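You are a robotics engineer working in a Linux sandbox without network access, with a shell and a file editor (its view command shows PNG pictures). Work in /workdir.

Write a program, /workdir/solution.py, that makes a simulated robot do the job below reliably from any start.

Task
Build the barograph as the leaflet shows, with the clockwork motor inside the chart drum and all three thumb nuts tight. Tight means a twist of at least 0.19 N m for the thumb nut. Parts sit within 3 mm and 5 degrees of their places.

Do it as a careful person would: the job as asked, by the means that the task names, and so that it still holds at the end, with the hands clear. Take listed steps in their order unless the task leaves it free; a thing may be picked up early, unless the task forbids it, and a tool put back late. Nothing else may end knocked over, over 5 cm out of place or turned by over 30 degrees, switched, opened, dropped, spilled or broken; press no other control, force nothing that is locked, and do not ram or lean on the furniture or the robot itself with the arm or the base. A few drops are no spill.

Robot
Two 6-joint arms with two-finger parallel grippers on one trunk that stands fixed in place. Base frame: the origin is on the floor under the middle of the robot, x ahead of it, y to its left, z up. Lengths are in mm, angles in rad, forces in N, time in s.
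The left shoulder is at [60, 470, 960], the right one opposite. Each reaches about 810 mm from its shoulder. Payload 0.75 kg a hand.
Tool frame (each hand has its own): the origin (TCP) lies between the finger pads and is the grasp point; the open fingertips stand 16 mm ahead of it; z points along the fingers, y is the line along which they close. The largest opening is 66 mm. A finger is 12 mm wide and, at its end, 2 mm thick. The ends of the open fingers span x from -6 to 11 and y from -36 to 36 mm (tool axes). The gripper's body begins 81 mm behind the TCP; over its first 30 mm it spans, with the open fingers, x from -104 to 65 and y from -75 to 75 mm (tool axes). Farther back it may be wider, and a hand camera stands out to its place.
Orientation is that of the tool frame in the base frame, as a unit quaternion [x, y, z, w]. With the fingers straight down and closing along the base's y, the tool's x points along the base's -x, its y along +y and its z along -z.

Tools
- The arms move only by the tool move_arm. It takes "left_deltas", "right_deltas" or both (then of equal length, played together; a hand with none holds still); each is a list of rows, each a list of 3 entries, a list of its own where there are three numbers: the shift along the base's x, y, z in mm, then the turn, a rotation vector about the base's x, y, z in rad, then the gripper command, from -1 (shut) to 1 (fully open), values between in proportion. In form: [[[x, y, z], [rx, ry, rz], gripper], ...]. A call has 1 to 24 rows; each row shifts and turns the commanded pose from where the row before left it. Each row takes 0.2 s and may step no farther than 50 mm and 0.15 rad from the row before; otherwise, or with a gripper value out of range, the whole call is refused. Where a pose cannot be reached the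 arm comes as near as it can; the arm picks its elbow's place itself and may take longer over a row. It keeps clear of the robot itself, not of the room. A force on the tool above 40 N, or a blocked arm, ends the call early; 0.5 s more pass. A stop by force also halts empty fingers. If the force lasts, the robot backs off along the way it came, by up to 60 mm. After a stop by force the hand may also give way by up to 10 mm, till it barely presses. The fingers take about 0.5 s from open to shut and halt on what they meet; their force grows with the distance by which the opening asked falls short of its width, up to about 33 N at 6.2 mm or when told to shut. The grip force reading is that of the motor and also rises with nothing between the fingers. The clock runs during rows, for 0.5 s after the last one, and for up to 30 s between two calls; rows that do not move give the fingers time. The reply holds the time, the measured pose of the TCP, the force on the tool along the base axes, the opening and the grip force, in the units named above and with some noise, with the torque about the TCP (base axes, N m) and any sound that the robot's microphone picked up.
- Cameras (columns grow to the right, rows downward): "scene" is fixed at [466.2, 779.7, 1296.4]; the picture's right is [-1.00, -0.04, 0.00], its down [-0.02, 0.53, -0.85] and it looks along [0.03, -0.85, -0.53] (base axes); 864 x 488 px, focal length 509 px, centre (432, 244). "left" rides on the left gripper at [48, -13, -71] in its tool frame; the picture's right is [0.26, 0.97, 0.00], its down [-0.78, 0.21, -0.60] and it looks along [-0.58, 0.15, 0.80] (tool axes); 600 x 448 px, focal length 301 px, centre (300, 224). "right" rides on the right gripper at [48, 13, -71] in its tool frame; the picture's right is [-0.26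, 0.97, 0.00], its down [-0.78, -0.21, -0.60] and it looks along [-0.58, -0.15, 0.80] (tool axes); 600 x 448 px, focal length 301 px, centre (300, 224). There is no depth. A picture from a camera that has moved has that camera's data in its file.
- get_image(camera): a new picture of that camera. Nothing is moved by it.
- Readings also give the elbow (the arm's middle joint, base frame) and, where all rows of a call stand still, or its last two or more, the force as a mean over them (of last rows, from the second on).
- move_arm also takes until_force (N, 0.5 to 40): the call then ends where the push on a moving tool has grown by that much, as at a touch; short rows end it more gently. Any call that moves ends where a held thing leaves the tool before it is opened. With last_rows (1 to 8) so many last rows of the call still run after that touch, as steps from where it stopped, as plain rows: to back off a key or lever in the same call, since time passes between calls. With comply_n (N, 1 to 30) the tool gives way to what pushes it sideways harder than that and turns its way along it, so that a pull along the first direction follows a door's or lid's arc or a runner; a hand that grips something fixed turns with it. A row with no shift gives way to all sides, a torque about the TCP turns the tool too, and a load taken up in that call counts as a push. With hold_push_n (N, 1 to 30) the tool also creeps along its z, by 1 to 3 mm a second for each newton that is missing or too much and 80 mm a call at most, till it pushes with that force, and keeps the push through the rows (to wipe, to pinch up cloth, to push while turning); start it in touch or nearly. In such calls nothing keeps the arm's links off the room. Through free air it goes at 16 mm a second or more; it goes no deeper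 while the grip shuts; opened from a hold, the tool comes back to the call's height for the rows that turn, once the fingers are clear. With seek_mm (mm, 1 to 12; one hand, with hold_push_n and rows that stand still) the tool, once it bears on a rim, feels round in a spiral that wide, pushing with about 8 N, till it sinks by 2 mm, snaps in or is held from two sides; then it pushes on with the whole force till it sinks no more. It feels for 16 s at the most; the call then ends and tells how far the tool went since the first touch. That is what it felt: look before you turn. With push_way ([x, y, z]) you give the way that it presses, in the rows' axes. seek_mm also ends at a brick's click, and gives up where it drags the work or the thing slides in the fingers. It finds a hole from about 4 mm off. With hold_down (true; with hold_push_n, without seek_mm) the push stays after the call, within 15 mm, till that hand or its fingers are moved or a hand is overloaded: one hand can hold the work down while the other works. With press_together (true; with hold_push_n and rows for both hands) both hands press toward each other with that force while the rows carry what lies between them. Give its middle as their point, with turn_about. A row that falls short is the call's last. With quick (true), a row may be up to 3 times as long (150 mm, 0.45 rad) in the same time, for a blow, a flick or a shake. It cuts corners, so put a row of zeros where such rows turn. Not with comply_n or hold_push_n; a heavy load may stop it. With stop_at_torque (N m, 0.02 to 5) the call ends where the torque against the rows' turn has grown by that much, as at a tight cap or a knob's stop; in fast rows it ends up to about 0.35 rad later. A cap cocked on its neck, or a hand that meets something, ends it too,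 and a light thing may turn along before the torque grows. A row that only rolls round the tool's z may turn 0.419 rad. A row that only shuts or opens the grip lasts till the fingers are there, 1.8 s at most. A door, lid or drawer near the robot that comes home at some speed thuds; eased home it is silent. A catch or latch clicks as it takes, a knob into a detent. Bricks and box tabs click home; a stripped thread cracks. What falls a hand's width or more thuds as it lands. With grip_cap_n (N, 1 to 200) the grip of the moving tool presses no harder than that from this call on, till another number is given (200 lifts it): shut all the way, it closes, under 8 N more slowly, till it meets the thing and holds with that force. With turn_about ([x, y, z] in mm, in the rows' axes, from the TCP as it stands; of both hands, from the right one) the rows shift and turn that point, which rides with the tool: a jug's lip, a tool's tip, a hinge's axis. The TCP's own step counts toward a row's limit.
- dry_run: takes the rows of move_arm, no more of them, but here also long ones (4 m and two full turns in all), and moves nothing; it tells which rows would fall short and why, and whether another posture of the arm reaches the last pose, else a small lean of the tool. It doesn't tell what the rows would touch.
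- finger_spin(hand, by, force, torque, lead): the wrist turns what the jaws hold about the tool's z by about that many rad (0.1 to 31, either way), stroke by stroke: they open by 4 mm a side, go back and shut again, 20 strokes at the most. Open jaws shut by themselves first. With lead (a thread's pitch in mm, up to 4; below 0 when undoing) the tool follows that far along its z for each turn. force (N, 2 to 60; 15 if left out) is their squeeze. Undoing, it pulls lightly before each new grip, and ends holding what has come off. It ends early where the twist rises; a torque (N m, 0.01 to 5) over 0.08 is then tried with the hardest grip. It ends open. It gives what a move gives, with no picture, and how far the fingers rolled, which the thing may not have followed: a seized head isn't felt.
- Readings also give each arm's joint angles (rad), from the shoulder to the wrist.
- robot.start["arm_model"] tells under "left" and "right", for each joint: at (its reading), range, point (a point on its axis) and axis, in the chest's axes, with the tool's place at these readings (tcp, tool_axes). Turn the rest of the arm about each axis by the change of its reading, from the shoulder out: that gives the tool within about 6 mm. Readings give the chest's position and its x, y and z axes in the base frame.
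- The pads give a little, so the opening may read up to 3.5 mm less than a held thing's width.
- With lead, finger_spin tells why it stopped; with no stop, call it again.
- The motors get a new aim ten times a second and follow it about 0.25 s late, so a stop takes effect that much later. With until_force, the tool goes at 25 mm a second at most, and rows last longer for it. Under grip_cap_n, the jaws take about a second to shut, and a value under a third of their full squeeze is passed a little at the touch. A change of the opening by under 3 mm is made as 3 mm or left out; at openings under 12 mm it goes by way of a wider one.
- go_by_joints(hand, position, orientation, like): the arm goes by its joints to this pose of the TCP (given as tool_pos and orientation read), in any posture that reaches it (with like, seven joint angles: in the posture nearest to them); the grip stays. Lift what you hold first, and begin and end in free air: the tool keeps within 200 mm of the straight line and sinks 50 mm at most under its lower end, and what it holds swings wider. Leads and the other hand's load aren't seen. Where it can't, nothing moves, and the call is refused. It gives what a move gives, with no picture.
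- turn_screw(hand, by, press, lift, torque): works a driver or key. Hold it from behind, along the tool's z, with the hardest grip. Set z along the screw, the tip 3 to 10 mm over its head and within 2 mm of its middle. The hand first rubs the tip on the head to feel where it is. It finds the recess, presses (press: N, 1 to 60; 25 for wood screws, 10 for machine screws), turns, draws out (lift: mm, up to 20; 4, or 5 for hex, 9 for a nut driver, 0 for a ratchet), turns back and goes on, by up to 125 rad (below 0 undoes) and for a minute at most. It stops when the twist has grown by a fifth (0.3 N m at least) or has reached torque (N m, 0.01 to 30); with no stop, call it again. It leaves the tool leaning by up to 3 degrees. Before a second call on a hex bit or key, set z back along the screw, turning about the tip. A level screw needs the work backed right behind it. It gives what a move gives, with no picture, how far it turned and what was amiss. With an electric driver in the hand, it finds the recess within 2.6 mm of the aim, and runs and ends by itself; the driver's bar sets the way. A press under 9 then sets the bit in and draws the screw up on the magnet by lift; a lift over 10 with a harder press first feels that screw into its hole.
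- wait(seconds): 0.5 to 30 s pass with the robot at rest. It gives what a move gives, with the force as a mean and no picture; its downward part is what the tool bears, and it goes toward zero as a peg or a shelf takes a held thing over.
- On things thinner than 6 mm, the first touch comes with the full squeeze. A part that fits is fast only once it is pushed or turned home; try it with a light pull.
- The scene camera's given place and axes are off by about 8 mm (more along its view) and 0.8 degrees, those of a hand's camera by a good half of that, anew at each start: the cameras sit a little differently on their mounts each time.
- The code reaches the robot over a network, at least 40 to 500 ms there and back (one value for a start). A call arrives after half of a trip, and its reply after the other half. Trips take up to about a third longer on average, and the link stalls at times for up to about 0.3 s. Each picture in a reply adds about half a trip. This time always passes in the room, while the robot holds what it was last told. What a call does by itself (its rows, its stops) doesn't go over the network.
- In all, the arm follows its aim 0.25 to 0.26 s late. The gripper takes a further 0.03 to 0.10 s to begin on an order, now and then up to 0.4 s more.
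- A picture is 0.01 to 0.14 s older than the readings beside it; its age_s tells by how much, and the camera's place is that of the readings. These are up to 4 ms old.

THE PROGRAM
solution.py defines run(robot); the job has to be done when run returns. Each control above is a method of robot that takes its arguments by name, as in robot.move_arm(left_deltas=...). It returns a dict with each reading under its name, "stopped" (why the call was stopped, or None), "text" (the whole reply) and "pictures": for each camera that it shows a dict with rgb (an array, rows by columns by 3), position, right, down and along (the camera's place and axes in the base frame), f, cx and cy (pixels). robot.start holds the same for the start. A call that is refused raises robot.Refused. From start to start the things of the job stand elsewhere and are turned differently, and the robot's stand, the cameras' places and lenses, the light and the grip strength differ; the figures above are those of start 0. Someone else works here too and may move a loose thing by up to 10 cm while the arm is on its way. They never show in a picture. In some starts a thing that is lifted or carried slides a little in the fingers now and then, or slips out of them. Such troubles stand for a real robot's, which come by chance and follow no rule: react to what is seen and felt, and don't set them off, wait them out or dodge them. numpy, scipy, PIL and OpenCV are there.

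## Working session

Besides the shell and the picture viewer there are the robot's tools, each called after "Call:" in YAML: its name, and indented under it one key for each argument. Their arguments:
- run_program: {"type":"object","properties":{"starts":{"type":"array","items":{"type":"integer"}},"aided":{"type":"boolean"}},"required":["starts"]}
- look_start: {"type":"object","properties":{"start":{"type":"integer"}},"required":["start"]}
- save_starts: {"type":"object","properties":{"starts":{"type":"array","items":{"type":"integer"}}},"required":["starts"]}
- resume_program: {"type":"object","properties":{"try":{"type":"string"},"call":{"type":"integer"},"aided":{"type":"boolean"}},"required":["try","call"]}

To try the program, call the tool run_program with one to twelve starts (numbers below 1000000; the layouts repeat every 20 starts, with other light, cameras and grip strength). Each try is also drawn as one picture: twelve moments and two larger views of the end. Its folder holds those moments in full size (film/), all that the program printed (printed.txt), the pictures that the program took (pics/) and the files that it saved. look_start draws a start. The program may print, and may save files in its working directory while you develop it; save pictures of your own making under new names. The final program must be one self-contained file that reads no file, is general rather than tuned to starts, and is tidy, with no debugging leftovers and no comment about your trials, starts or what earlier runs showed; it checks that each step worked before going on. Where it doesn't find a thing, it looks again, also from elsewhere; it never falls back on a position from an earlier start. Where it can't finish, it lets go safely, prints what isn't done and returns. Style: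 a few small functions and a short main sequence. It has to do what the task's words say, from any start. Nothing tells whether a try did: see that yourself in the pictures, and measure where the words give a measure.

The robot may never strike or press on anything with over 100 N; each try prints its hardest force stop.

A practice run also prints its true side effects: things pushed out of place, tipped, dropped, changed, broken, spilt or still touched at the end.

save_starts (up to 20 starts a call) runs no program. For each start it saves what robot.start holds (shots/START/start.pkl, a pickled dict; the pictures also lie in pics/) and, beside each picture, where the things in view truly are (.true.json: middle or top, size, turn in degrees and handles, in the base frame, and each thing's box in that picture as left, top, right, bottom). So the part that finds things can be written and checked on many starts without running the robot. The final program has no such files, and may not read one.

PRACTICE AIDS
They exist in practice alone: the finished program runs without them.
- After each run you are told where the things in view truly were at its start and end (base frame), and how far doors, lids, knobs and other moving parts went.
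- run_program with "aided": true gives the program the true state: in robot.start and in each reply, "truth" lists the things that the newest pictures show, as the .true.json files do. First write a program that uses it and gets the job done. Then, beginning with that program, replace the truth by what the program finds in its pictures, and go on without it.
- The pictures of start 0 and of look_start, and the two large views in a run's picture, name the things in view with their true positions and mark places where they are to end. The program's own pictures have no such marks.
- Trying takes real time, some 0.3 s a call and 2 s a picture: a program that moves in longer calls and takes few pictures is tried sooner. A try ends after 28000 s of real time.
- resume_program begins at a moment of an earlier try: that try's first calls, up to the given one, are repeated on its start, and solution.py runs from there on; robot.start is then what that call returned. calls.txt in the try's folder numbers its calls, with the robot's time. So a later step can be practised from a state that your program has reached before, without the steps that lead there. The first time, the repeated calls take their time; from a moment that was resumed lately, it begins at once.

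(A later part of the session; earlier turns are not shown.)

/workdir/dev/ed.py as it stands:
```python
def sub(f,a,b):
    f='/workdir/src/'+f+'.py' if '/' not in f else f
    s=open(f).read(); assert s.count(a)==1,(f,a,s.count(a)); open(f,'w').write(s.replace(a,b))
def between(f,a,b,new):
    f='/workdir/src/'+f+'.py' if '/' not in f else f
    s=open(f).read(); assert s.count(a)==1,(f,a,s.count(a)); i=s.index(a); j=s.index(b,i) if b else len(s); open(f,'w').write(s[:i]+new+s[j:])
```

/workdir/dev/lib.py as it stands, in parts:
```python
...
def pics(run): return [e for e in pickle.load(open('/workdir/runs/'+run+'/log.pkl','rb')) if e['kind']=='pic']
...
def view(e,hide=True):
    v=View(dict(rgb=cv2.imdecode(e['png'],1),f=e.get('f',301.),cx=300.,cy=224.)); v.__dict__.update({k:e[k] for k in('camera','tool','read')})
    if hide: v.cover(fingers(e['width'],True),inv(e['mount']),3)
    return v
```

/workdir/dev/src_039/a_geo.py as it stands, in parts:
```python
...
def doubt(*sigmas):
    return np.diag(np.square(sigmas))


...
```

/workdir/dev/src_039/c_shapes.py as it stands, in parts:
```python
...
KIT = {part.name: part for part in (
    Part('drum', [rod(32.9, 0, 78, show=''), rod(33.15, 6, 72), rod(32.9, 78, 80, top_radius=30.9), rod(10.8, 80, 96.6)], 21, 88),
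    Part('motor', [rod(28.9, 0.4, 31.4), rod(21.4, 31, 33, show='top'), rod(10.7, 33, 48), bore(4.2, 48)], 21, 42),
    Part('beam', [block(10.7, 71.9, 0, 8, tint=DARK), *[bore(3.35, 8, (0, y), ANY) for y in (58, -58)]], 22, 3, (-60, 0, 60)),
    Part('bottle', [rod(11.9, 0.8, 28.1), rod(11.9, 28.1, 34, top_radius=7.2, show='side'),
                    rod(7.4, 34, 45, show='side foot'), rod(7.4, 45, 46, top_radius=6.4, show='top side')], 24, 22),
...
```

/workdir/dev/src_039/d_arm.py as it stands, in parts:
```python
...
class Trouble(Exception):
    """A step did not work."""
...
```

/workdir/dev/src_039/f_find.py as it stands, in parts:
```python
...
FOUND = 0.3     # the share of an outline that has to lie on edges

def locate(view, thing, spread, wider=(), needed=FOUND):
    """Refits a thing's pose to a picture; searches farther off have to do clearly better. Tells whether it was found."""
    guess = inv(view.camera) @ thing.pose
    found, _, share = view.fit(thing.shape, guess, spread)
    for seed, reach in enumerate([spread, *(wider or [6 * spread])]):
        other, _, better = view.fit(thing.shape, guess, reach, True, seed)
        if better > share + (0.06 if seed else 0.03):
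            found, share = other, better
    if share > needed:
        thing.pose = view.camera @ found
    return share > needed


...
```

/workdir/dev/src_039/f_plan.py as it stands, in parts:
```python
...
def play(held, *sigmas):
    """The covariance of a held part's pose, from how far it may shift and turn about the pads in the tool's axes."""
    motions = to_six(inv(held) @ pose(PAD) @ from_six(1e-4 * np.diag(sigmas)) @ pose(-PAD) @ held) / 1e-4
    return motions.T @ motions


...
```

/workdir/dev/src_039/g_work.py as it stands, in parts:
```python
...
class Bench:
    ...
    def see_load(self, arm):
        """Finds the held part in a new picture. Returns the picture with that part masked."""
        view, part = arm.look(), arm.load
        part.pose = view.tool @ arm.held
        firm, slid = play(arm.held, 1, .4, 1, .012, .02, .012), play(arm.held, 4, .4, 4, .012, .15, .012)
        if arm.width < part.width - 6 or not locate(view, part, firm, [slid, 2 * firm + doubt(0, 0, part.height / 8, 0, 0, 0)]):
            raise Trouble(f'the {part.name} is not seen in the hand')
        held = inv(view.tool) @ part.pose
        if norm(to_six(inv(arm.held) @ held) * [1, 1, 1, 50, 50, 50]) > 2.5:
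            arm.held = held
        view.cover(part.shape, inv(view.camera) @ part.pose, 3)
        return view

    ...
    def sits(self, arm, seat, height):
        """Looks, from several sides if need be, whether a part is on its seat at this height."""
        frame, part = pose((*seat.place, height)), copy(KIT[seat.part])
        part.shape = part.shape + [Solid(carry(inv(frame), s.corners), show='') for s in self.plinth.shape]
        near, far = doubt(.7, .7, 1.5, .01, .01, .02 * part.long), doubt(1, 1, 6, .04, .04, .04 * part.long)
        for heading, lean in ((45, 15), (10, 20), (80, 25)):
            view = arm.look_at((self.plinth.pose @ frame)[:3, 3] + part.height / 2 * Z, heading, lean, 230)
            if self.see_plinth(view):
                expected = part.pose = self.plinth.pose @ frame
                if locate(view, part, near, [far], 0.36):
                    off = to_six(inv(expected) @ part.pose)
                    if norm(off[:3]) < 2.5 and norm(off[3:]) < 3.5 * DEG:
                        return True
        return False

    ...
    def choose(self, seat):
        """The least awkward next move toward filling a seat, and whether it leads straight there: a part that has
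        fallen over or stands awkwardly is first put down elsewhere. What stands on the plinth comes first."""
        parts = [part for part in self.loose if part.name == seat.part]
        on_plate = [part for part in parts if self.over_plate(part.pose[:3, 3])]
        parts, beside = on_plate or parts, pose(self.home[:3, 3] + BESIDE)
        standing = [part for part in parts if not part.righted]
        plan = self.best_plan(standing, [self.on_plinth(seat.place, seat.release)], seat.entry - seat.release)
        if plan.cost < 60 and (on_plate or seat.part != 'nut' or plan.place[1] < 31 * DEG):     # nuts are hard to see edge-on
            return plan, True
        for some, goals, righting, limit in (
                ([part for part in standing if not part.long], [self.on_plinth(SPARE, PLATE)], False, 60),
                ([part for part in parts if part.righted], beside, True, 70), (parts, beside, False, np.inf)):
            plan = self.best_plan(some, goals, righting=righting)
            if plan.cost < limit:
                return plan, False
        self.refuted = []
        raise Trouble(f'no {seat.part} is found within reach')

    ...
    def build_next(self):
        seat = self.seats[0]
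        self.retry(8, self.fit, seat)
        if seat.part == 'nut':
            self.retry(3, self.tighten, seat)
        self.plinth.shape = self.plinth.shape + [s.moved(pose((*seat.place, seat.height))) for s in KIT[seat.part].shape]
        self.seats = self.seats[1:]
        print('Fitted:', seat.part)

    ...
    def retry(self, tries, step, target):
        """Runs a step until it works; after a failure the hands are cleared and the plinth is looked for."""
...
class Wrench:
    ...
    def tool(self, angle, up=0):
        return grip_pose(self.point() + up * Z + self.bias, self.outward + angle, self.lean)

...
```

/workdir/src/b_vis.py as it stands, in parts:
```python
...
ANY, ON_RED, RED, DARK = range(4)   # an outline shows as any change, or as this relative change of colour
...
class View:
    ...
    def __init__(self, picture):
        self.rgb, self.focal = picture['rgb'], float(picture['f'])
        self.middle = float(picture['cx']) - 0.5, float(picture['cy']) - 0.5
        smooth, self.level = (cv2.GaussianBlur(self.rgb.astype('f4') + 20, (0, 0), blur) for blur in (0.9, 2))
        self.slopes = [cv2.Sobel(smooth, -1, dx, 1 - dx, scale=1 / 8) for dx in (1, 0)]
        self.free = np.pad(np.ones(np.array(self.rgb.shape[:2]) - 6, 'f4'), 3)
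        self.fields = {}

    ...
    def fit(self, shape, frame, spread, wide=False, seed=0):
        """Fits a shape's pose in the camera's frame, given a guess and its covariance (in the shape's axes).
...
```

View /tmp/m.png

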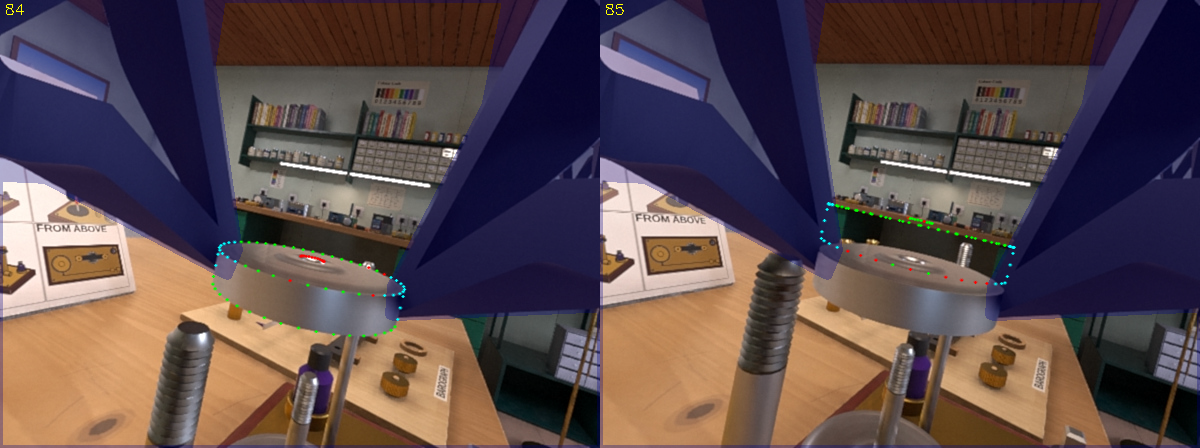

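```bash
cd /workdir; cat > dev/t32.py <<'E'
exec(open('dev/lib.py').read())
import os
cap=KIT['capsule'].shape
for run,I in (('038_start20',(44,93)),('038_start37',(95,)),('038_start30',(61,)),('038_start34',(90,94)),('039_start43',(85,))):
    if not os.path.exists('runs/%s/log.pkl'%run): continue
    P=pics(run)
    for i in I:
        v=view(P[i]); H=inv(P[i-1]['tool'])@P[i-1]['part_pose']; firm=play(H, 1, .4, 1, .012, .02, .012)
        t=v.fit(cap,inv(v.camera)@v.tool@H,firm)[2]
        f=max(v.fit(cap,inv(v.camera)@P[i]['part_pose'],3*firm,s>0,s)[2] for s in range(8))
        print(run,i,'true %.2f false %.2f'%(t,f))
E
python3 dev/t32.py; cat > dev/t.py <<'E'
exec(open('dev/ed.py').read())
between('b_vis',"    one, two = (((eye - e[:, :3])","    for s in shape:\n        at_point","""    one, two = (((eye - e[:, :3]) * e[:, k:k + 3]).sum(1) / norm(eye - e[:, :3], axis=1) for k in (3, 6))
    crease = ((e[:, 3:6] * e[:, 6:9]).sum(1) < 0.8) & (e[:, 10] < ON_RED) & (np.minimum(one, two) > 0.05)
    way = np.cross(e[:, 3:6], e[:, 6:9]) * np.where(one > 0, 1, -1)[:, None]
    e = np.c_[e[:, :3], way / norm(way, axis=1, keepdims=True), e[:, 9:]][((one > 0) != (two > 0)) | crease]
""")
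E
python3 dev/t.py; echo; python3 dev/t32.py
```

```text
038_start20 44 true 0.58 false 0.67
038_start20 93 true 0.63 false 0.71
038_start37 95 true 0.59 false 0.67
038_start30 61 true 0.57 false 0.69
038_start34 90 true 0.57 false 0.62

038_start20 44 true 0.58 false 0.59
038_start20 93 true 0.63 false 0.64
038_start37 95 true 0.59 false 0.59
038_start30 61 true 0.57 false 0.59
038_start34 90 true 0.57 false 0.62Traceback (most recent call last):
  File "/workdir/dev/t32.py", line 8, in <module>
    v=view(P[i]); H=inv(P[i-1]['tool'])@P[i-1]['part_pose']; firm=play(H, 1, .4, 1, .012, .02, .012)
                                        ~~~~~~^^^^^^^^^^^^^
KeyError: 'part_pose'
Traceback (most recent call last):
  File "/workdir/dev/t32.py", line 8, in <module>
    v=view(P[i]); H=inv(P[i-1]['tool'])@P[i-1]['part_pose']; firm=play(H, 1, .4, 1, .012, .02, .012)
                                        ~~~~~~^^^^^^^^^^^^^
KeyError: 'part_pose'
```

```bash
cd /workdir; cat > dev/t.py <<'E'
exec(open('dev/ed.py').read())
sub('f_find','''def locate(view, thing, spread, wider=(), needed=FOUND):
    """Refits a thing's pose to a picture; searches farther off have to do clearly better. Tells whether it was found."""''','''def locate(view, thing, spread, wider=(), needed=FOUND, lead=0.06):
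    """Refits a thing's pose to a picture; searches farther off have to do better by `lead`. Tells if it was found."""''')
sub('f_find',"(0.06 if seed else 0.03)","(lead if seed else 0.03)")
between('g_work',"        firm, slid = play(","            raise Trouble(f'the {part.name} is not seen in the hand')","""        firm = play(arm.held, 1, .4, 1, .012, .02, .012)
        slid = [play(arm.held, 4, .4, 4, .012, .15, .012), 2 * firm + doubt(0, 0, part.height / 8, 0, 0, 0)]
        lead = 0.15 if part.name == 'capsule' else 0.06     # edge-on, a capsule fits any straight line
        if arm.width < part.width - 6 or not locate(view, part, firm, slid, lead=lead):
""")
sub('g_work',"""        for heading, lean in ((45, 15), (10, 20), (80, 25)):
""","""        needed = 0.42 if seat.part == 'capsule' else FOUND      # the capsule below shows part of the same outline
        for heading, lean in ((45, 15), (10, 20), (80, 25)):
""")
sub('g_work',"[far], 0.36)","[far], needed)")
sub('g_work',"""        self.refuted = []
        raise Trouble(f'no {seat.part} is found within reach')""","""        self.refuted = parts
        raise Trouble(f'no {seat.part} is found within reach')""")
sub('g_work',"self.retry(3, self.tighten, seat)","self.retry(5, self.tighten, seat)")
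sub('b_vis',"""        self.rgb, self.focal = picture['rgb'], float(picture['f'])
        self.middle = float(picture['cx']) - 0.5, float(picture['cy']) - 0.5
""","""        self.rgb, self.focal = picture['rgb'], float(picture['f'])
        self.middle = float(picture['cx']) - 0.5, float(picture['cy']) - 0.5
""")
E
python3 dev/t.py; (timeout 570 python3 dev/t31.py 039_start52 039_start40 039_start43 039_start57 > /tmp/a.txt 2>&1 & (timeout 300 python3 dev/t31.py 039_start47 039_start55; timeout 270 python3 dev/t12.py 038_start37:94 038_start23:221) > /tmp/b.txt 2>&1; wait); cut -c1-620 /tmp/a.txt /tmp/b.txt
```

```text
039_start52 118 present bot0.48 cap0.60 cap0.49 cap0.56 cap0.56 cap0.60 pil0.53 pil0.64 bea0.53 mot0.59 dru0.62 pen0.37 pen0.37 
     absent cap0.06 cap0.26 cap0.25 cap0.25 cap0.25 nut0.11 pil0.11 pil0.10 pil0.05 bea0.05 nut0.09 nut0.12 nut0.08 mot0.09 mot0.09 dru0.15 pen0.08 pen0.09 pen0.09
039_start40 128 pillar [0.53, 0.54, 0.55, 0.55] [-2.34 -0.25  0.34 -0.13  0.91  0.  ]
039_start40 136 pillar [0.67, 0.67, 0.67, 0.67] [ 1.13  0.07 -2.36  0.15 -1.7  -0.  ]
039_start40 137 pillar [0.66, 0.66, 0.68, 0.68] [-1.15 -0.02  2.5  -0.02  1.71  0.  ]
039_start40 110 present bot0.56 cap0.66 cap0.58 cap0.63 cap0.60 cap0.59 pil0.61 pil0.69 bea0.73 mot0.68 dru0.70 pen0.49 pen0.49 
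     absent cap0.06 cap0.29 cap0.29 cap0.29 cap0.27 nut0.10 pil0.12 pil0.10 pil0.08 bea0.07 nut0.11 nut0.17 nut0.17 mot0.07 mot0.11 dru0.17 pen0.05 pen0.06 pen0.06
039_start43 85 capsule [0.51, 0.51, 0.51, 0.51] [  0.67  -0.09 -11.21  -0.03  -2.37   0.  ]
039_start43 86 capsule [0.22, 0.26, 0.43, 0.35] [-4.82 -1.28 -0.31  0.09 -0.82  0.  ]
039_start43 88 capsule [0.21, 0.24, 0.48, 0.26] [ 0.88  0.12 -5.43  0.6  -6.03  0.  ]
039_start43 133 pillar [0.46, 0.5, 0.5, 0.5] [-2.52 -0.44  1.04 -0.17  0.38 -0.  ]
039_start43 118 present bot0.52 cap0.63 cap0.62 cap0.61 cap0.64 cap0.62 pil0.60 pil0.65 bea0.66 mot0.67 dru0.65 pen0.41 pen0.41 
     absent cap0.06 cap0.31 cap0.33 cap0.31 cap0.29 nut0.10 pil0.08 pil0.08 pil0.07 bea0.06 nut0.10 nut0.11 nut0.14 mot0.05 mot0.09 dru0.13 pen0.05 pen0.06 pen0.06
039_start57 120 present bot0.46 cap0.65 cap0.57 cap0.54 cap0.58 cap0.59 pil0.49 pil0.53 bea0.62 mot0.69 dru0.63 pen0.44 pen0.44 
     absent cap0.03 cap0.31 cap0.31 cap0.30 cap0.29 nut0.12 pil0.06 pil0.07 pil0.03 bea0.06 nut0.08 nut0.13 nut0.15 mot0.05 mot0.05 dru0.14 pen0.06 pen0.05 pen0.05
039_start47 124 present bot0.52 cap0.58 cap0.62 cap0.60 cap0.56 cap0.60 pil0.67 pil0.68 bea0.74 mot0.72 dru0.67 pen0.54 pen0.54 
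     absent cap0.05 cap0.36 cap0.36 cap0.34 cap0.32 nut0.13 pil0.07 pil0.06 pil0.05 bea0.05 nut0.09 nut0.13 nut0.19 mot0.06 mot0.09 dru0.15 pen0.09 pen0.06 pen0.06
## 038_start37:94 cpu 100 set()
  wrong [] 15 15
   beam [0.35] 0.192@588,-166,744 0.189@505,-171,744;   bottle [0.27] 0.070@802,212,737 0.069@812,-103,740;   capsule [0.17 0.15 0.15 0.15 0.14] 0.073@801,198,748 0.071@808,-172,741;   drum [0.16] 0.067@391,-232,752 0.061@397,246,762;   motor [0.2] 0.072@808,-153,751 0.069@812,-58,745;   nut [0.28 0.28 0.23] 0.079@805,150,754 0.076@799,212,740;   pen [0.2] 0.101@811,-158,741 0.093@409,247,740;   pillar [0.33 0.32] 0.104@684,-282,747 0.099@393,-234,756;MB 390.032
## 038_start23:221 cpu 102 {'capsule'}
  wrong [] 14 14
   beam [0.29] 0.175@494,134,751 0.169@411,259,740;   capsule [0.22 0.2  0.19 0.19 0.17] 0.099@519,95,745 0.084@808,118,748;   drum [0.21] 0.049@634,-338,754 0.040@403,-58,774;   motor [0.27] 0.058@807,108,754 0.055@493,99,771;   nut [0.28 0.26 0.25] 0.077@452,-425,742 0.055@805,69,743;   pen [0.17] 0.108@419,138,741 0.100@809,-241,754;   pillar [0.31 0.29] 0.094@404,-292,761 0.085@703,-310,741;MB 399.156
```

```bash
cd /workdir; cat src/[a-z]_*.py > solution.py; cp solution.py dev/final_040.py; cp -r src dev/src_040; python3 -m py_compile solution.py && wc -l solution.py; awk 'length>128' solution.py | wc -l; grep -n -i -E "open\(|pickle|truth|debug|trial|start [0-9]|imwrite" solution.py; python3 - <<'E'
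import ast,collections,builtins
src=open('/workdir/solution.py').read(); t=ast.parse(src)
load=collections.Counter(n.id for n in ast.walk(t) if isinstance(n,ast.Name) and isinstance(n.ctx,ast.Load))
attr=collections.Counter(n.attr for n in ast.walk(t) if isinstance(n,ast.Attribute) and isinstance(n.ctx,ast.Load))
defs={n.name for n in ast.walk(t) if isinstance(n,(ast.FunctionDef,ast.ClassDef))}|{n.id for n in ast.walk(t) if isinstance(n,ast.Name) and isinstance(n.ctx,ast.Store)}|{(a.asname or a.name) for n in ast.walk(t) if isinstance(n,(ast.Import,ast.ImportFrom)) for a in n.names}|{n.arg for n in ast.walk(t) if isinstance(n,ast.arg)}
print('unused',[d for d in defs if not load[d] and not attr[d]]); print('undefined',[l for l in load if l not in defs and not hasattr(builtins,l)])
E
```

```text
1235 solution.py
3
641:def best_of(views, trials, blur):
642:    """For each trial (part, pose, offsets from it): the offset pose whose outline lies best on edges in all views."""
643:    sums = [np.zeros((2, len(offsets))) for _, _, offsets in trials]
645:        for total, (part, middle, offsets) in zip(sums, trials):
654:    peaks = [(m.max(), part, middle @ offsets[m.argmax()]) for m, (part, middle, offsets) in zip(merits, trials)]
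660:    steps, trials, rng = np.arange(2 - CELL / 2, CELL / 2, 4), [], np.random.default_rng(0)
667:            trials += [(part, pose(middle) @ turn, turned) for middle in middles]
668:    peaks = best_of(views, trials, 3)
unused ['_', 'run', '__init__']
undefined ['trouble']
```

Call:
run_program:
  starts: [62,46,48,49,50,53,54,56,78,59]

```text
start 62: the program ran to its end; ended at 2381 s after 1229 calls; force stops 0; side effects: none; picture: runs/040_start62/film.png
truly, at the start (base frame, mm): aneroid capsule middle [438.0, 230.0, 754.0], turned -101.0 degrees; aneroid capsule middle [451.0, 299.0, 754.0], turned -101.0 degrees; aneroid capsule middle [512.0, 216.0, 754.0], turned -101.0 degrees; aneroid capsule middle [525.0, 285.0, 754.0], turned -101.0 degrees; aneroid capsule middle [538.0, 354.0, 754.0], turned -101.0 degrees; brass pillar middle [627.0, -304.0, 794.0], turned -94.0 degrees; brass pillar middle [623.0, -364.0, 794.0], turned -94.0 degrees; cross beam middle [483.0, -359.0, 760.0], turned -94.0 degrees; clockwork motor middle [615.0, 197.0, 772.0], turned -101.0 degrees; chart drum middle [635.0, 305.0, 796.0], turned -101.0 degrees; pen arm middle [549.0, -379.0, 770.0], turned -94.0 degrees; ink bottle middle [414.0, -425.0, 771.0], turned -94.0 degrees; thumb nut middle [423.0, -290.0, 755.0], turned -94.0 degrees; thumb nut middle [419.0, -350.0, 755.0], turned -94.0 degrees; thumb nut middle [464.0, 371.0, 755.0], turned -101.0 degrees; barograph plinth middle [542.0, -50.0, 812.0], turned -90.0 degrees
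truly, at the end (base frame, mm): aneroid capsule middle [557.0, -74.0, 796.0], turned 149.0 degrees; aneroid capsule middle [556.0, -73.0, 832.0], turned 168.0 degrees; aneroid capsule middle [557.0, -74.0, 808.0], turned -98.0 degrees; aneroid capsule middle [557.0, -73.0, 820.0], turned 164.0 degrees; aneroid capsule middle [556.0, -73.0, 784.0], turned -115.0 degrees; brass pillar middle [557.0, -15.0, 816.0], turned -59.0 degrees; brass pillar middle [556.0, -131.0, 816.0], turned -59.0 degrees; cross beam middle [557.0, -73.0, 866.0], turned -91.0 degrees; chart drum middle [541.0, 54.0, 821.0], turned -124.0 degrees; pen arm middle [493.0, -68.0, 810.0], turned -90.0 degrees; ink bottle middle [581.0, -176.0, 793.0], turned 48.0 degrees; thumb nut middle [556.0, -131.0, 877.0], turned -88.0 degrees; thumb nut middle [556.0, -73.0, 845.0], turned -83.0 degrees; thumb nut middle [557.0, -15.0, 877.0], turned 160.0 degrees; barograph pen board middle [516.0, -373.0, 757.0], turned -93.0 degrees; barograph drum board middle [543.0, 278.0, 752.0], turned -101.0 degrees
Fitted: bottle
Fitted: capsule
Fitted: capsule
Fitted: capsule
Fitted: capsule
Fitted: capsule
The nut withstands 0.30 N m more than it took to run it down.
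Fitted: nut
Fitted: pillar
Fitted: pillar
Fitted: beam
The nut withstands 0.28 N m more than it took to run it down.
Fitted: nut
The nut withstands 0.31 N m more than it took to run it down.
Fitted: nut
Fitted: motor
Fitted: drum
Fitted: pen
The barograph is built.

start 46: the program ran to its end; ended at 2739 s after 1397 calls; force stops 0; side effects: none; picture: runs/040_start46/film.png
truly, at the start (base frame, mm): aneroid capsule middle [452.0, 199.0, 754.0], turned -94.0 degrees; aneroid capsule middle [457.0, 269.0, 754.0], turned -94.0 degrees; aneroid capsule middle [527.0, 193.0, 754.0], turned -94.0 degrees; aneroid capsule middle [532.0, 263.0, 754.0], turned -94.0 degrees; aneroid capsule middle [537.0, 333.0, 754.0], turned -94.0 degrees; brass pillar middle [615.0, -342.0, 794.0], turned -99.0 degrees; brass pillar middle [605.0, -402.0, 794.0], turned -99.0 degrees; cross beam middle [466.0, -384.0, 760.0], turned -99.0 degrees; clockwork motor middle [632.0, 185.0, 772.0], turned -94.0 degrees; chart drum middle [640.0, 295.0, 796.0], turned -94.0 degrees; pen arm middle [530.0, -410.0, 770.0], turned -99.0 degrees; ink bottle middle [391.0, -443.0, 771.0], turned -99.0 degrees; thumb nut middle [413.0, -310.0, 755.0], turned -99.0 degrees; thumb nut middle [403.0, -369.0, 755.0], turned -99.0 degrees; thumb nut middle [463.0, 341.0, 755.0], turned -94.0 degrees; barograph plinth middle [542.0, -50.0, 812.0], turned -90.0 degrees
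truly, at the end (base frame, mm): aneroid capsule middle [555.0, -72.0, 832.0], turned -85.0 degrees; aneroid capsule middle [555.0, -72.0, 796.0], turned -94.0 degrees; aneroid capsule middle [555.0, -72.0, 820.0], turned -178.0 degrees; aneroid capsule middle [555.0, -72.0, 808.0], turned -89.0 degrees; aneroid capsule middle [555.0, -72.0, 784.0], turned -90.0 degrees; brass pillar middle [553.0, -130.0, 816.0], turned -60.0 degrees; brass pillar middle [556.0, -15.0, 816.0], turned -60.0 degrees; cross beam middle [555.0, -73.0, 866.0], turned -91.0 degrees; chart drum middle [539.0, 57.0, 821.0], turned -114.0 degrees; pen arm middle [492.0, -66.0, 810.0], turned -91.0 degrees; ink bottle middle [578.0, -175.0, 793.0], turned -62.0 degrees; thumb nut middle [555.0, -72.0, 845.0], turned -88.0 degrees; thumb nut middle [554.0, -130.0, 877.0], turned -76.0 degrees; thumb nut middle [556.0, -14.0, 877.0], turned 112.0 degrees; barograph pen board middle [496.0, -401.0, 757.0], turned -99.0 degrees; barograph drum board middle [550.0, 257.0, 752.0], turned -94.0 degrees
Fitted: bottle
Fitted: capsule
Fitted: capsule
Fitted: capsule
Fitted: capsule
Fitted: capsule
The nut withstands 0.34 N m more than it took to run it down.
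Fitted: nut
Fitted: pillar
Fitted: pillar
Fitted: beam
The nut withstands 0.34 N m more than it took to run it down.
Fitted: nut
Trouble: stopped in row 7 (left hand): the held thing left the tool; the commanded pose is now the measured one
The nut withstands 0.33 N m more than it took to run it down.
Fitted: nut
Fitted: motor
Fitted: drum
Fitted: pen
The barograph is built.

start 48: the program ran to its end; ended at 2670 s after 1298 calls; force stops 0; side effects: none; picture: runs/040_start48/film.png
truly, at the start (base frame, mm): aneroid capsule middle [450.0, 226.0, 754.0], turned -92.0 degrees; aneroid capsule middle [453.0, 296.0, 754.0], turned -92.0 degrees; aneroid capsule middle [525.0, 223.0, 754.0], turned -92.0 degrees; aneroid capsule middle [528.0, 293.0, 754.0], turned -92.0 degrees; aneroid capsule middle [531.0, 363.0, 754.0], turned -92.0 degrees; brass pillar middle [593.0, -290.0, 794.0], turned -80.0 degrees; brass pillar middle [604.0, -349.0, 794.0], turned -80.0 degrees; cross beam middle [466.0, -377.0, 760.0], turned -80.0 degrees; clockwork motor middle [630.0, 219.0, 772.0], turned -92.0 degrees; chart drum middle [635.0, 329.0, 796.0], turned -92.0 degrees; pen arm middle [535.0, -381.0, 770.0], turned -80.0 degrees; ink bottle middle [414.0, -457.0, 771.0], turned -80.0 degrees; thumb nut middle [391.0, -324.0, 755.0], turned -80.0 degrees; thumb nut middle [401.0, -383.0, 755.0], turned -80.0 degrees; thumb nut middle [456.0, 369.0, 755.0], turned -92.0 degrees; barograph drum board middle [548.0, 287.0, 752.0], turned -92.0 degrees
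truly, at the end (base frame, mm): aneroid capsule middle [553.0, -73.0, 796.0], turned 150.0 degrees; aneroid capsule middle [553.0, -74.0, 832.0], turned 173.0 degrees; aneroid capsule middle [553.0, -73.0, 808.0], turned -90.0 degrees; aneroid capsule middle [553.0, -73.0, 820.0], turned 171.0 degrees; aneroid capsule middle [552.0, -73.0, 784.0], turned -95.0 degrees; brass pillar middle [551.0, -131.0, 816.0], turned -61.0 degrees; brass pillar middle [555.0, -15.0, 816.0], turned -60.0 degrees; cross beam middle [553.0, -73.0, 866.0], turned -92.0 degrees; chart drum middle [539.0, 55.0, 821.0], turned -122.0 degrees; pen arm middle [490.0, -66.0, 810.0], turned -92.0 degrees; thumb nut middle [551.0, -131.0, 877.0], turned -68.0 degrees; thumb nut middle [553.0, -73.0, 845.0], turned -120.0 degrees; thumb nut middle [554.0, -15.0, 877.0], turned 160.0 degrees; barograph pen board middle [501.0, -381.0, 757.0], turned -80.0 degrees; barograph drum board middle [548.0, 286.0, 752.0], turned -92.0 degrees
Fitted: bottle
Trouble: the capsule is not where it was
Fitted: capsule
Fitted: capsule
Fitted: capsule
Fitted: capsule
Fitted: capsule
The nut withstands 0.31 N m more than it took to run it down.
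Fitted: nut
Fitted: pillar
Fitted: pillar
Fitted: beam
The nut withstands 0.28 N m more than it took to run it down.
Fitted: nut
The nut withstands 0.31 N m more than it took to run it down.
Fitted: nut
Fitted: motor
Fitted: drum
Fitted: pen
The barograph is built.

start 49: the program ran to its end; ended at 2631 s after 1224 calls; force stops 0; side effects: none; picture: runs/040_start49/film.png
truly, at the start (base frame, mm): aneroid capsule middle [459.0, 211.0, 754.0], turned -88.0 degrees; aneroid capsule middle [456.0, 281.0, 754.0], turned -88.0 degrees; aneroid capsule middle [534.0, 214.0, 754.0], turned -88.0 degrees; aneroid capsule middle [531.0, 284.0, 754.0], turned -88.0 degrees; aneroid capsule middle [529.0, 354.0, 754.0], turned -88.0 degrees; brass pillar middle [610.0, -309.0, 794.0], turned -93.0 degrees; brass pillar middle [607.0, -369.0, 794.0], turned -93.0 degrees; cross beam middle [467.0, -366.0, 760.0], turned -93.0 degrees; clockwork motor middle [639.0, 218.0, 772.0], turned -88.0 degrees; chart drum middle [635.0, 328.0, 796.0], turned -88.0 degrees; pen arm middle [533.0, -385.0, 770.0], turned -93.0 degrees; ink bottle middle [398.0, -432.0, 771.0], turned -93.0 degrees; thumb nut middle [406.0, -297.0, 755.0], turned -93.0 degrees; thumb nut middle [402.0, -357.0, 755.0], turned -93.0 degrees; thumb nut middle [454.0, 354.0, 755.0], turned -88.0 degrees; barograph plinth middle [542.0, -50.0, 812.0], turned -90.0 degrees
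truly, at the end (base frame, mm): aneroid capsule middle [555.0, -74.0, 796.0], turned 150.0 degrees; aneroid capsule middle [555.0, -74.0, 832.0], turned -178.0 degrees; aneroid capsule middle [555.0, -73.0, 808.0], turned -96.0 degrees; aneroid capsule middle [555.0, -74.0, 820.0], turned 165.0 degrees; aneroid capsule middle [555.0, -74.0, 784.0], turned -94.0 degrees; brass pillar middle [557.0, -16.0, 816.0], turned -62.0 degrees; brass pillar middle [552.0, -131.0, 816.0], turned -62.0 degrees; cross beam middle [555.0, -73.0, 866.0], turned -93.0 degrees; chart drum middle [542.0, 55.0, 821.0], turned -111.0 degrees; pen arm middle [492.0, -66.0, 810.0], turned -92.0 degrees; thumb nut middle [553.0, -131.0, 877.0], turned -108.0 degrees; thumb nut middle [555.0, -73.0, 845.0], turned -93.0 degrees; thumb nut middle [557.0, -15.0, 877.0], turned 162.0 degrees; barograph pen board middle [498.0, -378.0, 757.0], turned -93.0 degrees; barograph drum board middle [549.0, 282.0, 752.0], turned -88.0 degrees
Fitted: bottle
Fitted: capsule
Fitted: capsule
Fitted: capsule
Fitted: capsule
Fitted: capsule
The nut withstands 0.30 N m more than it took to run it down.
Fitted: nut
Fitted: pillar
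Fitted: pillar
Fitted: beam
The nut withstands 0.28 N m more than it took to run it down.
Fitted: nut
The nut withstands 0.28 N m more than it took to run it down.
Fitted: nut
Fitted: motor
Fitted: drum
Fitted: pen
The barograph is built.

start 50: the program ran to its end; ended at 2585 s after 1443 calls; force stops 0; side effects: none; picture: runs/040_start50/film.png
truly, at the start (base frame, mm): aneroid capsule middle [452.0, 210.0, 754.0], turned -86.0 degrees; aneroid capsule middle [447.0, 280.0, 754.0], turned -86.0 degrees; aneroid capsule middle [527.0, 215.0, 754.0], turned -86.0 degrees; aneroid capsule middle [522.0, 285.0, 754.0], turned -86.0 degrees; aneroid capsule middle [517.0, 355.0, 754.0], turned -86.0 degrees; brass pillar middle [641.0, -360.0, 794.0], turned -110.0 degrees; brass pillar middle [621.0, -416.0, 794.0], turned -110.0 degrees; cross beam middle [488.0, -372.0, 760.0], turned -110.0 degrees; clockwork motor middle [632.0, 223.0, 772.0], turned -86.0 degrees; chart drum middle [624.0, 333.0, 796.0], turned -86.0 degrees; pen arm middle [545.0, -410.0, 770.0], turned -110.0 degrees; ink bottle middle [402.0, -415.0, 771.0], turned -110.0 degrees; thumb nut middle [449.0, -289.0, 755.0], turned -110.0 degrees; thumb nut middle [428.0, -345.0, 755.0], turned -110.0 degrees; thumb nut middle [442.0, 353.0, 755.0], turned -86.0 degrees; barograph plinth middle [542.0, -50.0, 812.0], turned -90.0 degrees
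truly, at the end (base frame, mm): aneroid capsule middle [556.0, -74.0, 784.0], turned -87.0 degrees; aneroid capsule middle [556.0, -74.0, 808.0], turned 160.0 degrees; aneroid capsule middle [556.0, -74.0, 796.0], turned -92.0 degrees; aneroid capsule middle [556.0, -74.0, 820.0], turned -93.0 degrees; aneroid capsule middle [556.0, -74.0, 832.0], turned 168.0 degrees; brass pillar middle [555.0, -132.0, 816.0], turned -90.0 degrees; brass pillar middle [557.0, -16.0, 816.0], turned -63.0 degrees; cross beam middle [556.0, -74.0, 866.0], turned -91.0 degrees; chart drum middle [542.0, 54.0, 821.0], turned -110.0 degrees; pen arm middle [493.0, -68.0, 810.0], turned -91.0 degrees; thumb nut middle [556.0, -74.0, 845.0], turned -113.0 degrees; thumb nut middle [555.0, -132.0, 877.0], turned -99.0 degrees; thumb nut middle [557.0, -16.0, 877.0], turned -177.0 degrees; barograph pen board middle [513.0, -395.0, 757.0], turned -110.0 degrees; barograph drum board middle [540.0, 283.0, 752.0], turned -86.0 degrees
Fitted: bottle
Trouble: the capsule is not where it was
Fitted: capsule
Fitted: capsule
Fitted: capsule
Fitted: capsule
Fitted: capsule
The nut withstands 0.36 N m more than it took to run it down.
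Fitted: nut
Fitted: pillar
Trouble: stopped in row 6 (right hand): the held thing left the tool; the commanded pose is now the measured one
Fitted: pillar
Trouble: stopped in row 4 (right hand): the held thing left the tool; the commanded pose is now the measured one
Fitted: beam
The nut withstands 0.27 N m more than it took to run it down.
Fitted: nut
The nut withstands 0.30 N m more than it took to run it down.
Fitted: nut
Fitted: motor
Fitted: drum
Fitted: pen
The barograph is built.

start 53: the program ran to its end; ended at 2546 s after 1270 calls; force stops 0; side effects: none; picture: runs/040_start53/film.png
truly, at the start (base frame, mm): aneroid capsule middle [427.0, 203.0, 754.0], turned -93.0 degrees; aneroid capsule middle [431.0, 273.0, 754.0], turned -93.0 degrees; aneroid capsule middle [502.0, 198.0, 754.0], turned -93.0 degrees; aneroid capsule middle [506.0, 268.0, 754.0], turned -93.0 degrees; aneroid capsule middle [510.0, 338.0, 754.0], turned -93.0 degrees; brass pillar middle [612.0, -306.0, 794.0], turned -83.0 degrees; brass pillar middle [619.0, -365.0, 794.0], turned -83.0 degrees; cross beam middle [480.0, -387.0, 760.0], turned -83.0 degrees; clockwork motor middle [607.0, 193.0, 772.0], turned -93.0 degrees; chart drum middle [613.0, 302.0, 796.0], turned -93.0 degrees; pen arm middle [549.0, -394.0, 770.0], turned -83.0 degrees; ink bottle middle [424.0, -464.0, 771.0], turned -83.0 degrees; thumb nut middle [408.0, -330.0, 755.0], turned -83.0 degrees; thumb nut middle [415.0, -390.0, 755.0], turned -83.0 degrees; thumb nut middle [435.0, 345.0, 755.0], turned -93.0 degrees; barograph plinth middle [542.0, -50.0, 812.0], turned -90.0 degrees
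truly, at the end (base frame, mm): aneroid capsule middle [555.0, -73.0, 796.0], turned -91.0 degrees; aneroid capsule middle [555.0, -73.0, 832.0], turned -86.0 degrees; aneroid capsule middle [555.0, -73.0, 808.0], turned -89.0 degrees; aneroid capsule middle [555.0, -73.0, 820.0], turned 171.0 degrees; aneroid capsule middle [555.0, -73.0, 784.0], turned -88.0 degrees; brass pillar middle [555.0, -15.0, 816.0], turned -61.0 degrees; brass pillar middle [554.0, -131.0, 816.0], turned -40.0 degrees; cross beam middle [555.0, -74.0, 866.0], turned -91.0 degrees; chart drum middle [538.0, 56.0, 821.0], turned -114.0 degrees; pen arm middle [492.0, -68.0, 810.0], turned -90.0 degrees; thumb nut middle [555.0, -73.0, 845.0], turned -66.0 degrees; thumb nut middle [555.0, -131.0, 877.0], turned -67.0 degrees; thumb nut middle [555.0, -15.0, 877.0], turned 108.0 degrees; barograph pen board middle [514.0, -393.0, 757.0], turned -83.0 degrees; barograph drum board middle [526.0, 263.0, 752.0], turned -93.0 degrees
Fitted: bottle
Fitted: capsule
Fitted: capsule
Fitted: capsule
Fitted: capsule
Fitted: capsule
The nut withstands 0.27 N m more than it took to run it down.
Fitted: nut
Fitted: pillar
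Fitted: pillar
Fitted: beam
The nut withstands 0.34 N m more than it took to run it down.
Fitted: nut
The nut withstands 0.33 N m more than it took to run it down.
Fitted: nut
Fitted: motor
Fitted: drum
Fitted: pen
The barograph is built.

start 54: the program ran to its end; ended at 2385 s after 1228 calls; force stops 0; side effects: none; picture: runs/040_start54/film.png
truly, at the start (base frame, mm): aneroid capsule middle [434.0, 194.0, 754.0], turned -90.0 degrees; aneroid capsule middle [434.0, 264.0, 754.0], turned -90.0 degrees; aneroid capsule middle [509.0, 194.0, 754.0], turned -90.0 degrees; aneroid capsule middle [509.0, 264.0, 754.0], turned -90.0 degrees; aneroid capsule middle [510.0, 334.0, 754.0], turned -90.0 degrees; brass pillar middle [626.0, -283.0, 794.0], turned -90.0 degrees; brass pillar middle [626.0, -343.0, 794.0], turned -90.0 degrees; cross beam middle [486.0, -347.0, 760.0], turned -90.0 degrees; clockwork motor middle [614.0, 193.0, 772.0], turned -90.0 degrees; chart drum middle [614.0, 303.0, 796.0], turned -90.0 degrees; pen arm middle [553.0, -362.0, 770.0], turned -90.0 degrees; ink bottle middle [420.0, -416.0, 771.0], turned -90.0 degrees; thumb nut middle [421.0, -281.0, 755.0], turned -90.0 degrees; thumb nut middle [421.0, -341.0, 755.0], turned -90.0 degrees; thumb nut middle [435.0, 337.0, 755.0], turned -90.0 degrees; barograph drum board middle [529.0, 259.0, 752.0], turned -90.0 degrees
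truly, at the end (base frame, mm): aneroid capsule middle [555.0, -75.0, 808.0], turned 171.0 degrees; aneroid capsule middle [555.0, -75.0, 796.0], turned -92.0 degrees; aneroid capsule middle [555.0, -74.0, 820.0], turned -91.0 degrees; aneroid capsule middle [555.0, -74.0, 832.0], turned 179.0 degrees; aneroid capsule middle [555.0, -74.0, 784.0], turned -84.0 degrees; brass pillar middle [554.0, -133.0, 816.0], turned -62.0 degrees; brass pillar middle [556.0, -16.0, 816.0], turned -62.0 degrees; cross beam middle [555.0, -75.0, 866.0], turned -91.0 degrees; chart drum middle [539.0, 54.0, 821.0], turned -121.0 degrees; pen arm middle [491.0, -69.0, 810.0], turned -91.0 degrees; ink bottle middle [578.0, -177.0, 793.0], turned -61.0 degrees; thumb nut middle [554.0, -74.0, 845.0], turned -105.0 degrees; thumb nut middle [553.0, -132.0, 877.0], turned -78.0 degrees; thumb nut middle [555.0, -16.0, 877.0], turned 173.0 degrees; barograph pen board middle [520.0, -358.0, 757.0], turned -90.0 degrees; barograph drum board middle [528.0, 259.0, 752.0], turned -90.0 degrees
Fitted: bottle
Fitted: capsule
Fitted: capsule
Fitted: capsule
Fitted: capsule
Fitted: capsule
The nut withstands 0.30 N m more than it took to run it down.
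Fitted: nut
Fitted: pillar
Fitted: pillar
Fitted: beam
The nut withstands 0.30 N m more than it took to run it down.
Fitted: nut
The nut withstands 0.33 N m more than it took to run it down.
Fitted: nut
Fitted: motor
Fitted: drum
Fitted: pen
The barograph is built.

start 56: the program ran to its end; ended at 2131 s after 1253 calls; force stops 0; side effects: none; picture: runs/040_start56/film.png
truly, at the start (base frame, mm): aneroid capsule middle [429.0, 207.0, 754.0], turned -93.0 degrees; aneroid capsule middle [432.0, 277.0, 754.0], turned -93.0 degrees; aneroid capsule middle [504.0, 203.0, 754.0], turned -93.0 degrees; aneroid capsule middle [507.0, 273.0, 754.0], turned -93.0 degrees; aneroid capsule middle [510.0, 343.0, 754.0], turned -93.0 degrees; brass pillar middle [601.0, -284.0, 794.0], turned -77.0 degrees; brass pillar middle [615.0, -343.0, 794.0], turned -77.0 degrees; cross beam middle [480.0, -380.0, 760.0], turned -77.0 degrees; clockwork motor middle [608.0, 198.0, 772.0], turned -93.0 degrees; chart drum middle [614.0, 308.0, 796.0], turned -93.0 degrees; pen arm middle [548.0, -379.0, 770.0], turned -77.0 degrees; ink bottle middle [432.0, -463.0, 771.0], turned -77.0 degrees; thumb nut middle [401.0, -331.0, 755.0], turned -77.0 degrees; thumb nut middle [415.0, -390.0, 755.0], turned -77.0 degrees; thumb nut middle [435.0, 350.0, 755.0], turned -93.0 degrees; barograph drum board middle [527.0, 267.0, 752.0], turned -93.0 degrees
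truly, at the end (base frame, mm): aneroid capsule middle [553.0, -76.0, 796.0], turned 147.0 degrees; aneroid capsule middle [553.0, -76.0, 832.0], turned -84.0 degrees; aneroid capsule middle [553.0, -76.0, 808.0], turned -101.0 degrees; aneroid capsule middle [553.0, -76.0, 820.0], turned 168.0 degrees; aneroid capsule middle [553.0, -76.0, 784.0], turned -88.0 degrees; brass pillar middle [551.0, -134.0, 816.0], turned -45.0 degrees; brass pillar middle [555.0, -18.0, 816.0], turned -42.0 degrees; cross beam middle [554.0, -76.0, 866.0], turned -92.0 degrees; chart drum middle [540.0, 53.0, 821.0], turned -123.0 degrees; pen arm middle [490.0, -69.0, 810.0], turned -92.0 degrees; thumb nut middle [553.0, -76.0, 845.0], turned -68.0 degrees; thumb nut middle [552.0, -134.0, 877.0], turned -68.0 degrees; thumb nut middle [555.0, -18.0, 877.0], turned -92.0 degrees; barograph pen board middle [509.0, -381.0, 757.0], turned -77.0 degrees; barograph drum board middle [525.0, 269.0, 752.0], turned -93.0 degrees
Fitted: bottle
Fitted: capsule
Fitted: capsule
Fitted: capsule
Fitted: capsule
Fitted: capsule
The nut withstands 0.31 N m more than it took to run it down.
Fitted: nut
Fitted: pillar
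Fitted: pillar
Fitted: beam
The nut withstands 0.31 N m more than it took to run it down.
Fitted: nut
The nut withstands 0.38 N m more than it took to run it down.
Fitted: nut
Fitted: motor
Fitted: drum
Fitted: pen
The barograph is built.

start 78: the program ran to its end; ended at 2322 s after 1218 calls; force stops 0; side effects: none; picture: runs/040_start78/film.png
truly, at the start (base frame, mm): aneroid capsule middle [484.0, 199.0, 754.0], turned -79.0 degrees; aneroid capsule middle [471.0, 268.0, 754.0], turned -79.0 degrees; aneroid capsule middle [558.0, 213.0, 754.0], turned -79.0 degrees; aneroid capsule middle [545.0, 282.0, 754.0], turned -79.0 degrees; aneroid capsule middle [532.0, 351.0, 754.0], turned -79.0 degrees; brass pillar middle [674.0, -305.0, 794.0], turned -95.0 degrees; brass pillar middle [669.0, -365.0, 794.0], turned -95.0 degrees; cross beam middle [529.0, -358.0, 760.0], turned -95.0 degrees; clockwork motor middle [661.0, 233.0, 772.0], turned -79.0 degrees; chart drum middle [640.0, 341.0, 796.0], turned -79.0 degrees; pen arm middle [594.0, -378.0, 770.0], turned -95.0 degrees; ink bottle middle [458.0, -422.0, 771.0], turned -95.0 degrees; thumb nut middle [469.0, -287.0, 755.0], turned -95.0 degrees; thumb nut middle [464.0, -347.0, 755.0], turned -95.0 degrees; thumb nut middle [457.0, 339.0, 755.0], turned -79.0 degrees; barograph drum board middle [565.0, 281.0, 752.0], turned -79.0 degrees
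truly, at the end (base frame, mm): aneroid capsule middle [603.0, -76.0, 796.0], turned -90.0 degrees; aneroid capsule middle [603.0, -75.0, 832.0], turned -72.0 degrees; aneroid capsule middle [603.0, -76.0, 808.0], turned -86.0 degrees; aneroid capsule middle [603.0, -75.0, 820.0], turned -179.0 degrees; aneroid capsule middle [603.0, -76.0, 784.0], turned -87.0 degrees; brass pillar middle [605.0, -18.0, 816.0], turned -58.0 degrees; brass pillar middle [602.0, -133.0, 816.0], turned -74.0 degrees; cross beam middle [604.0, -76.0, 866.0], turned -91.0 degrees; chart drum middle [589.0, 53.0, 821.0], turned -91.0 degrees; pen arm middle [540.0, -69.0, 810.0], turned -91.0 degrees; ink bottle middle [625.0, -179.0, 793.0], turned 23.0 degrees; thumb nut middle [602.0, -134.0, 877.0], turned -89.0 degrees; thumb nut middle [603.0, -76.0, 845.0], turned -69.0 degrees; thumb nut middle [605.0, -18.0, 877.0], turned -164.0 degrees; barograph pen board middle [559.0, -371.0, 757.0], turned -95.0 degrees; barograph drum board middle [564.0, 280.0, 752.0], turned -79.0 degrees
Fitted: bottle
Fitted: capsule
Fitted: capsule
Fitted: capsule
Fitted: capsule
Fitted: capsule
The nut withstands 0.31 N m more than it took to run it down.
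Fitted: nut
Fitted: pillar
Fitted: pillar
Fitted: beam
The nut withstands 0.31 N m more than it took to run it down.
Fitted: nut
The nut withstands 0.34 N m more than it took to run it down.
Fitted: nut
Fitted: motor
Fitted: drum
Fitted: pen
The barograph is built.

start 59: the program ran to its end; ended at 2435 s after 1234 calls; force stops 0; side effects: none; picture: runs/040_start59/film.png
truly, at the start (base frame, mm): aneroid capsule middle [429.0, 211.0, 754.0], turned -95.0 degrees; aneroid capsule middle [435.0, 281.0, 754.0], turned -95.0 degrees; aneroid capsule middle [503.0, 205.0, 754.0], turned -95.0 degrees; aneroid capsule middle [509.0, 274.0, 754.0], turned -95.0 degrees; aneroid capsule middle [515.0, 344.0, 754.0], turned -95.0 degrees; brass pillar middle [626.0, -317.0, 794.0], turned -89.0 degrees; brass pillar middle [626.0, -377.0, 794.0], turned -89.0 degrees; cross beam middle [487.0, -384.0, 760.0], turned -89.0 degrees; clockwork motor middle [608.0, 196.0, 772.0], turned -95.0 degrees; chart drum middle [617.0, 306.0, 796.0], turned -95.0 degrees; pen arm middle [554.0, -398.0, 770.0], turned -89.0 degrees; ink bottle middle [423.0, -455.0, 771.0], turned -89.0 degrees; thumb nut middle [421.0, -320.0, 755.0], turned -89.0 degrees; thumb nut middle [422.0, -380.0, 755.0], turned -89.0 degrees; thumb nut middle [441.0, 353.0, 755.0], turned -95.0 degrees; barograph drum board middle [529.0, 268.0, 752.0], turned -95.0 degrees
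truly, at the end (base frame, mm): aneroid capsule middle [551.0, -80.0, 796.0], turned 151.0 degrees; aneroid capsule middle [552.0, -80.0, 832.0], turned -93.0 degrees; aneroid capsule middle [551.0, -79.0, 808.0], turned -89.0 degrees; aneroid capsule middle [552.0, -80.0, 820.0], turned 162.0 degrees; aneroid capsule middle [552.0, -79.0, 784.0], turned -85.0 degrees; brass pillar middle [551.0, -22.0, 816.0], turned -59.0 degrees; brass pillar middle [552.0, -138.0, 816.0], turned -59.0 degrees; cross beam middle [551.0, -80.0, 866.0], turned -89.0 degrees; chart drum middle [534.0, 49.0, 821.0], turned -123.0 degrees; pen arm middle [489.0, -76.0, 810.0], turned -89.0 degrees; thumb nut middle [552.0, -138.0, 877.0], turned -96.0 degrees; thumb nut middle [552.0, -80.0, 845.0], turned -66.0 degrees; thumb nut middle [551.0, -22.0, 877.0], turned -80.0 degrees; barograph pen board middle [520.0, -395.0, 757.0], turned -89.0 degrees; barograph drum board middle [528.0, 268.0, 752.0], turned -95.0 degrees
Fitted: bottle
Fitted: capsule
Fitted: capsule
Fitted: capsule
Fitted: capsule
Fitted: capsule
The nut withstands 0.27 N m more than it took to run it down.
Fitted: nut
Fitted: pillar
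Fitted: pillar
Fitted: beam
The nut withstands 0.32 N m more than it took to run it down.
Fitted: nut
The nut withstands 0.29 N m more than it took to run it down.
Fitted: nut
Fitted: motor
Fitted: drum
Fitted: pen
The barograph is built.
```

```bash
cd /workdir && cmp solution.py dev/final_040.py && echo same && wc -l solution.py && ls runs | tail -12 && ls runs/040_start50 && ls runs/040_start50/pics | tail -8 && grep -nE "open\(|imread|imwrite|pickle|np\.load|np\.save|truth" solution.py
```

```text
same
1235 solution.py
039_start57
039_start58
040_start46
040_start48
040_start49
040_start50
040_start53
040_start54
040_start56
040_start59
040_start62
040_start78
calls.txt
film
film.png
pics
printed.txt
solution.py
991_right.json
991_right.png
993_right.json
993_right.png
995_right.json
995_right.png
997_right.json
997_right.png
```

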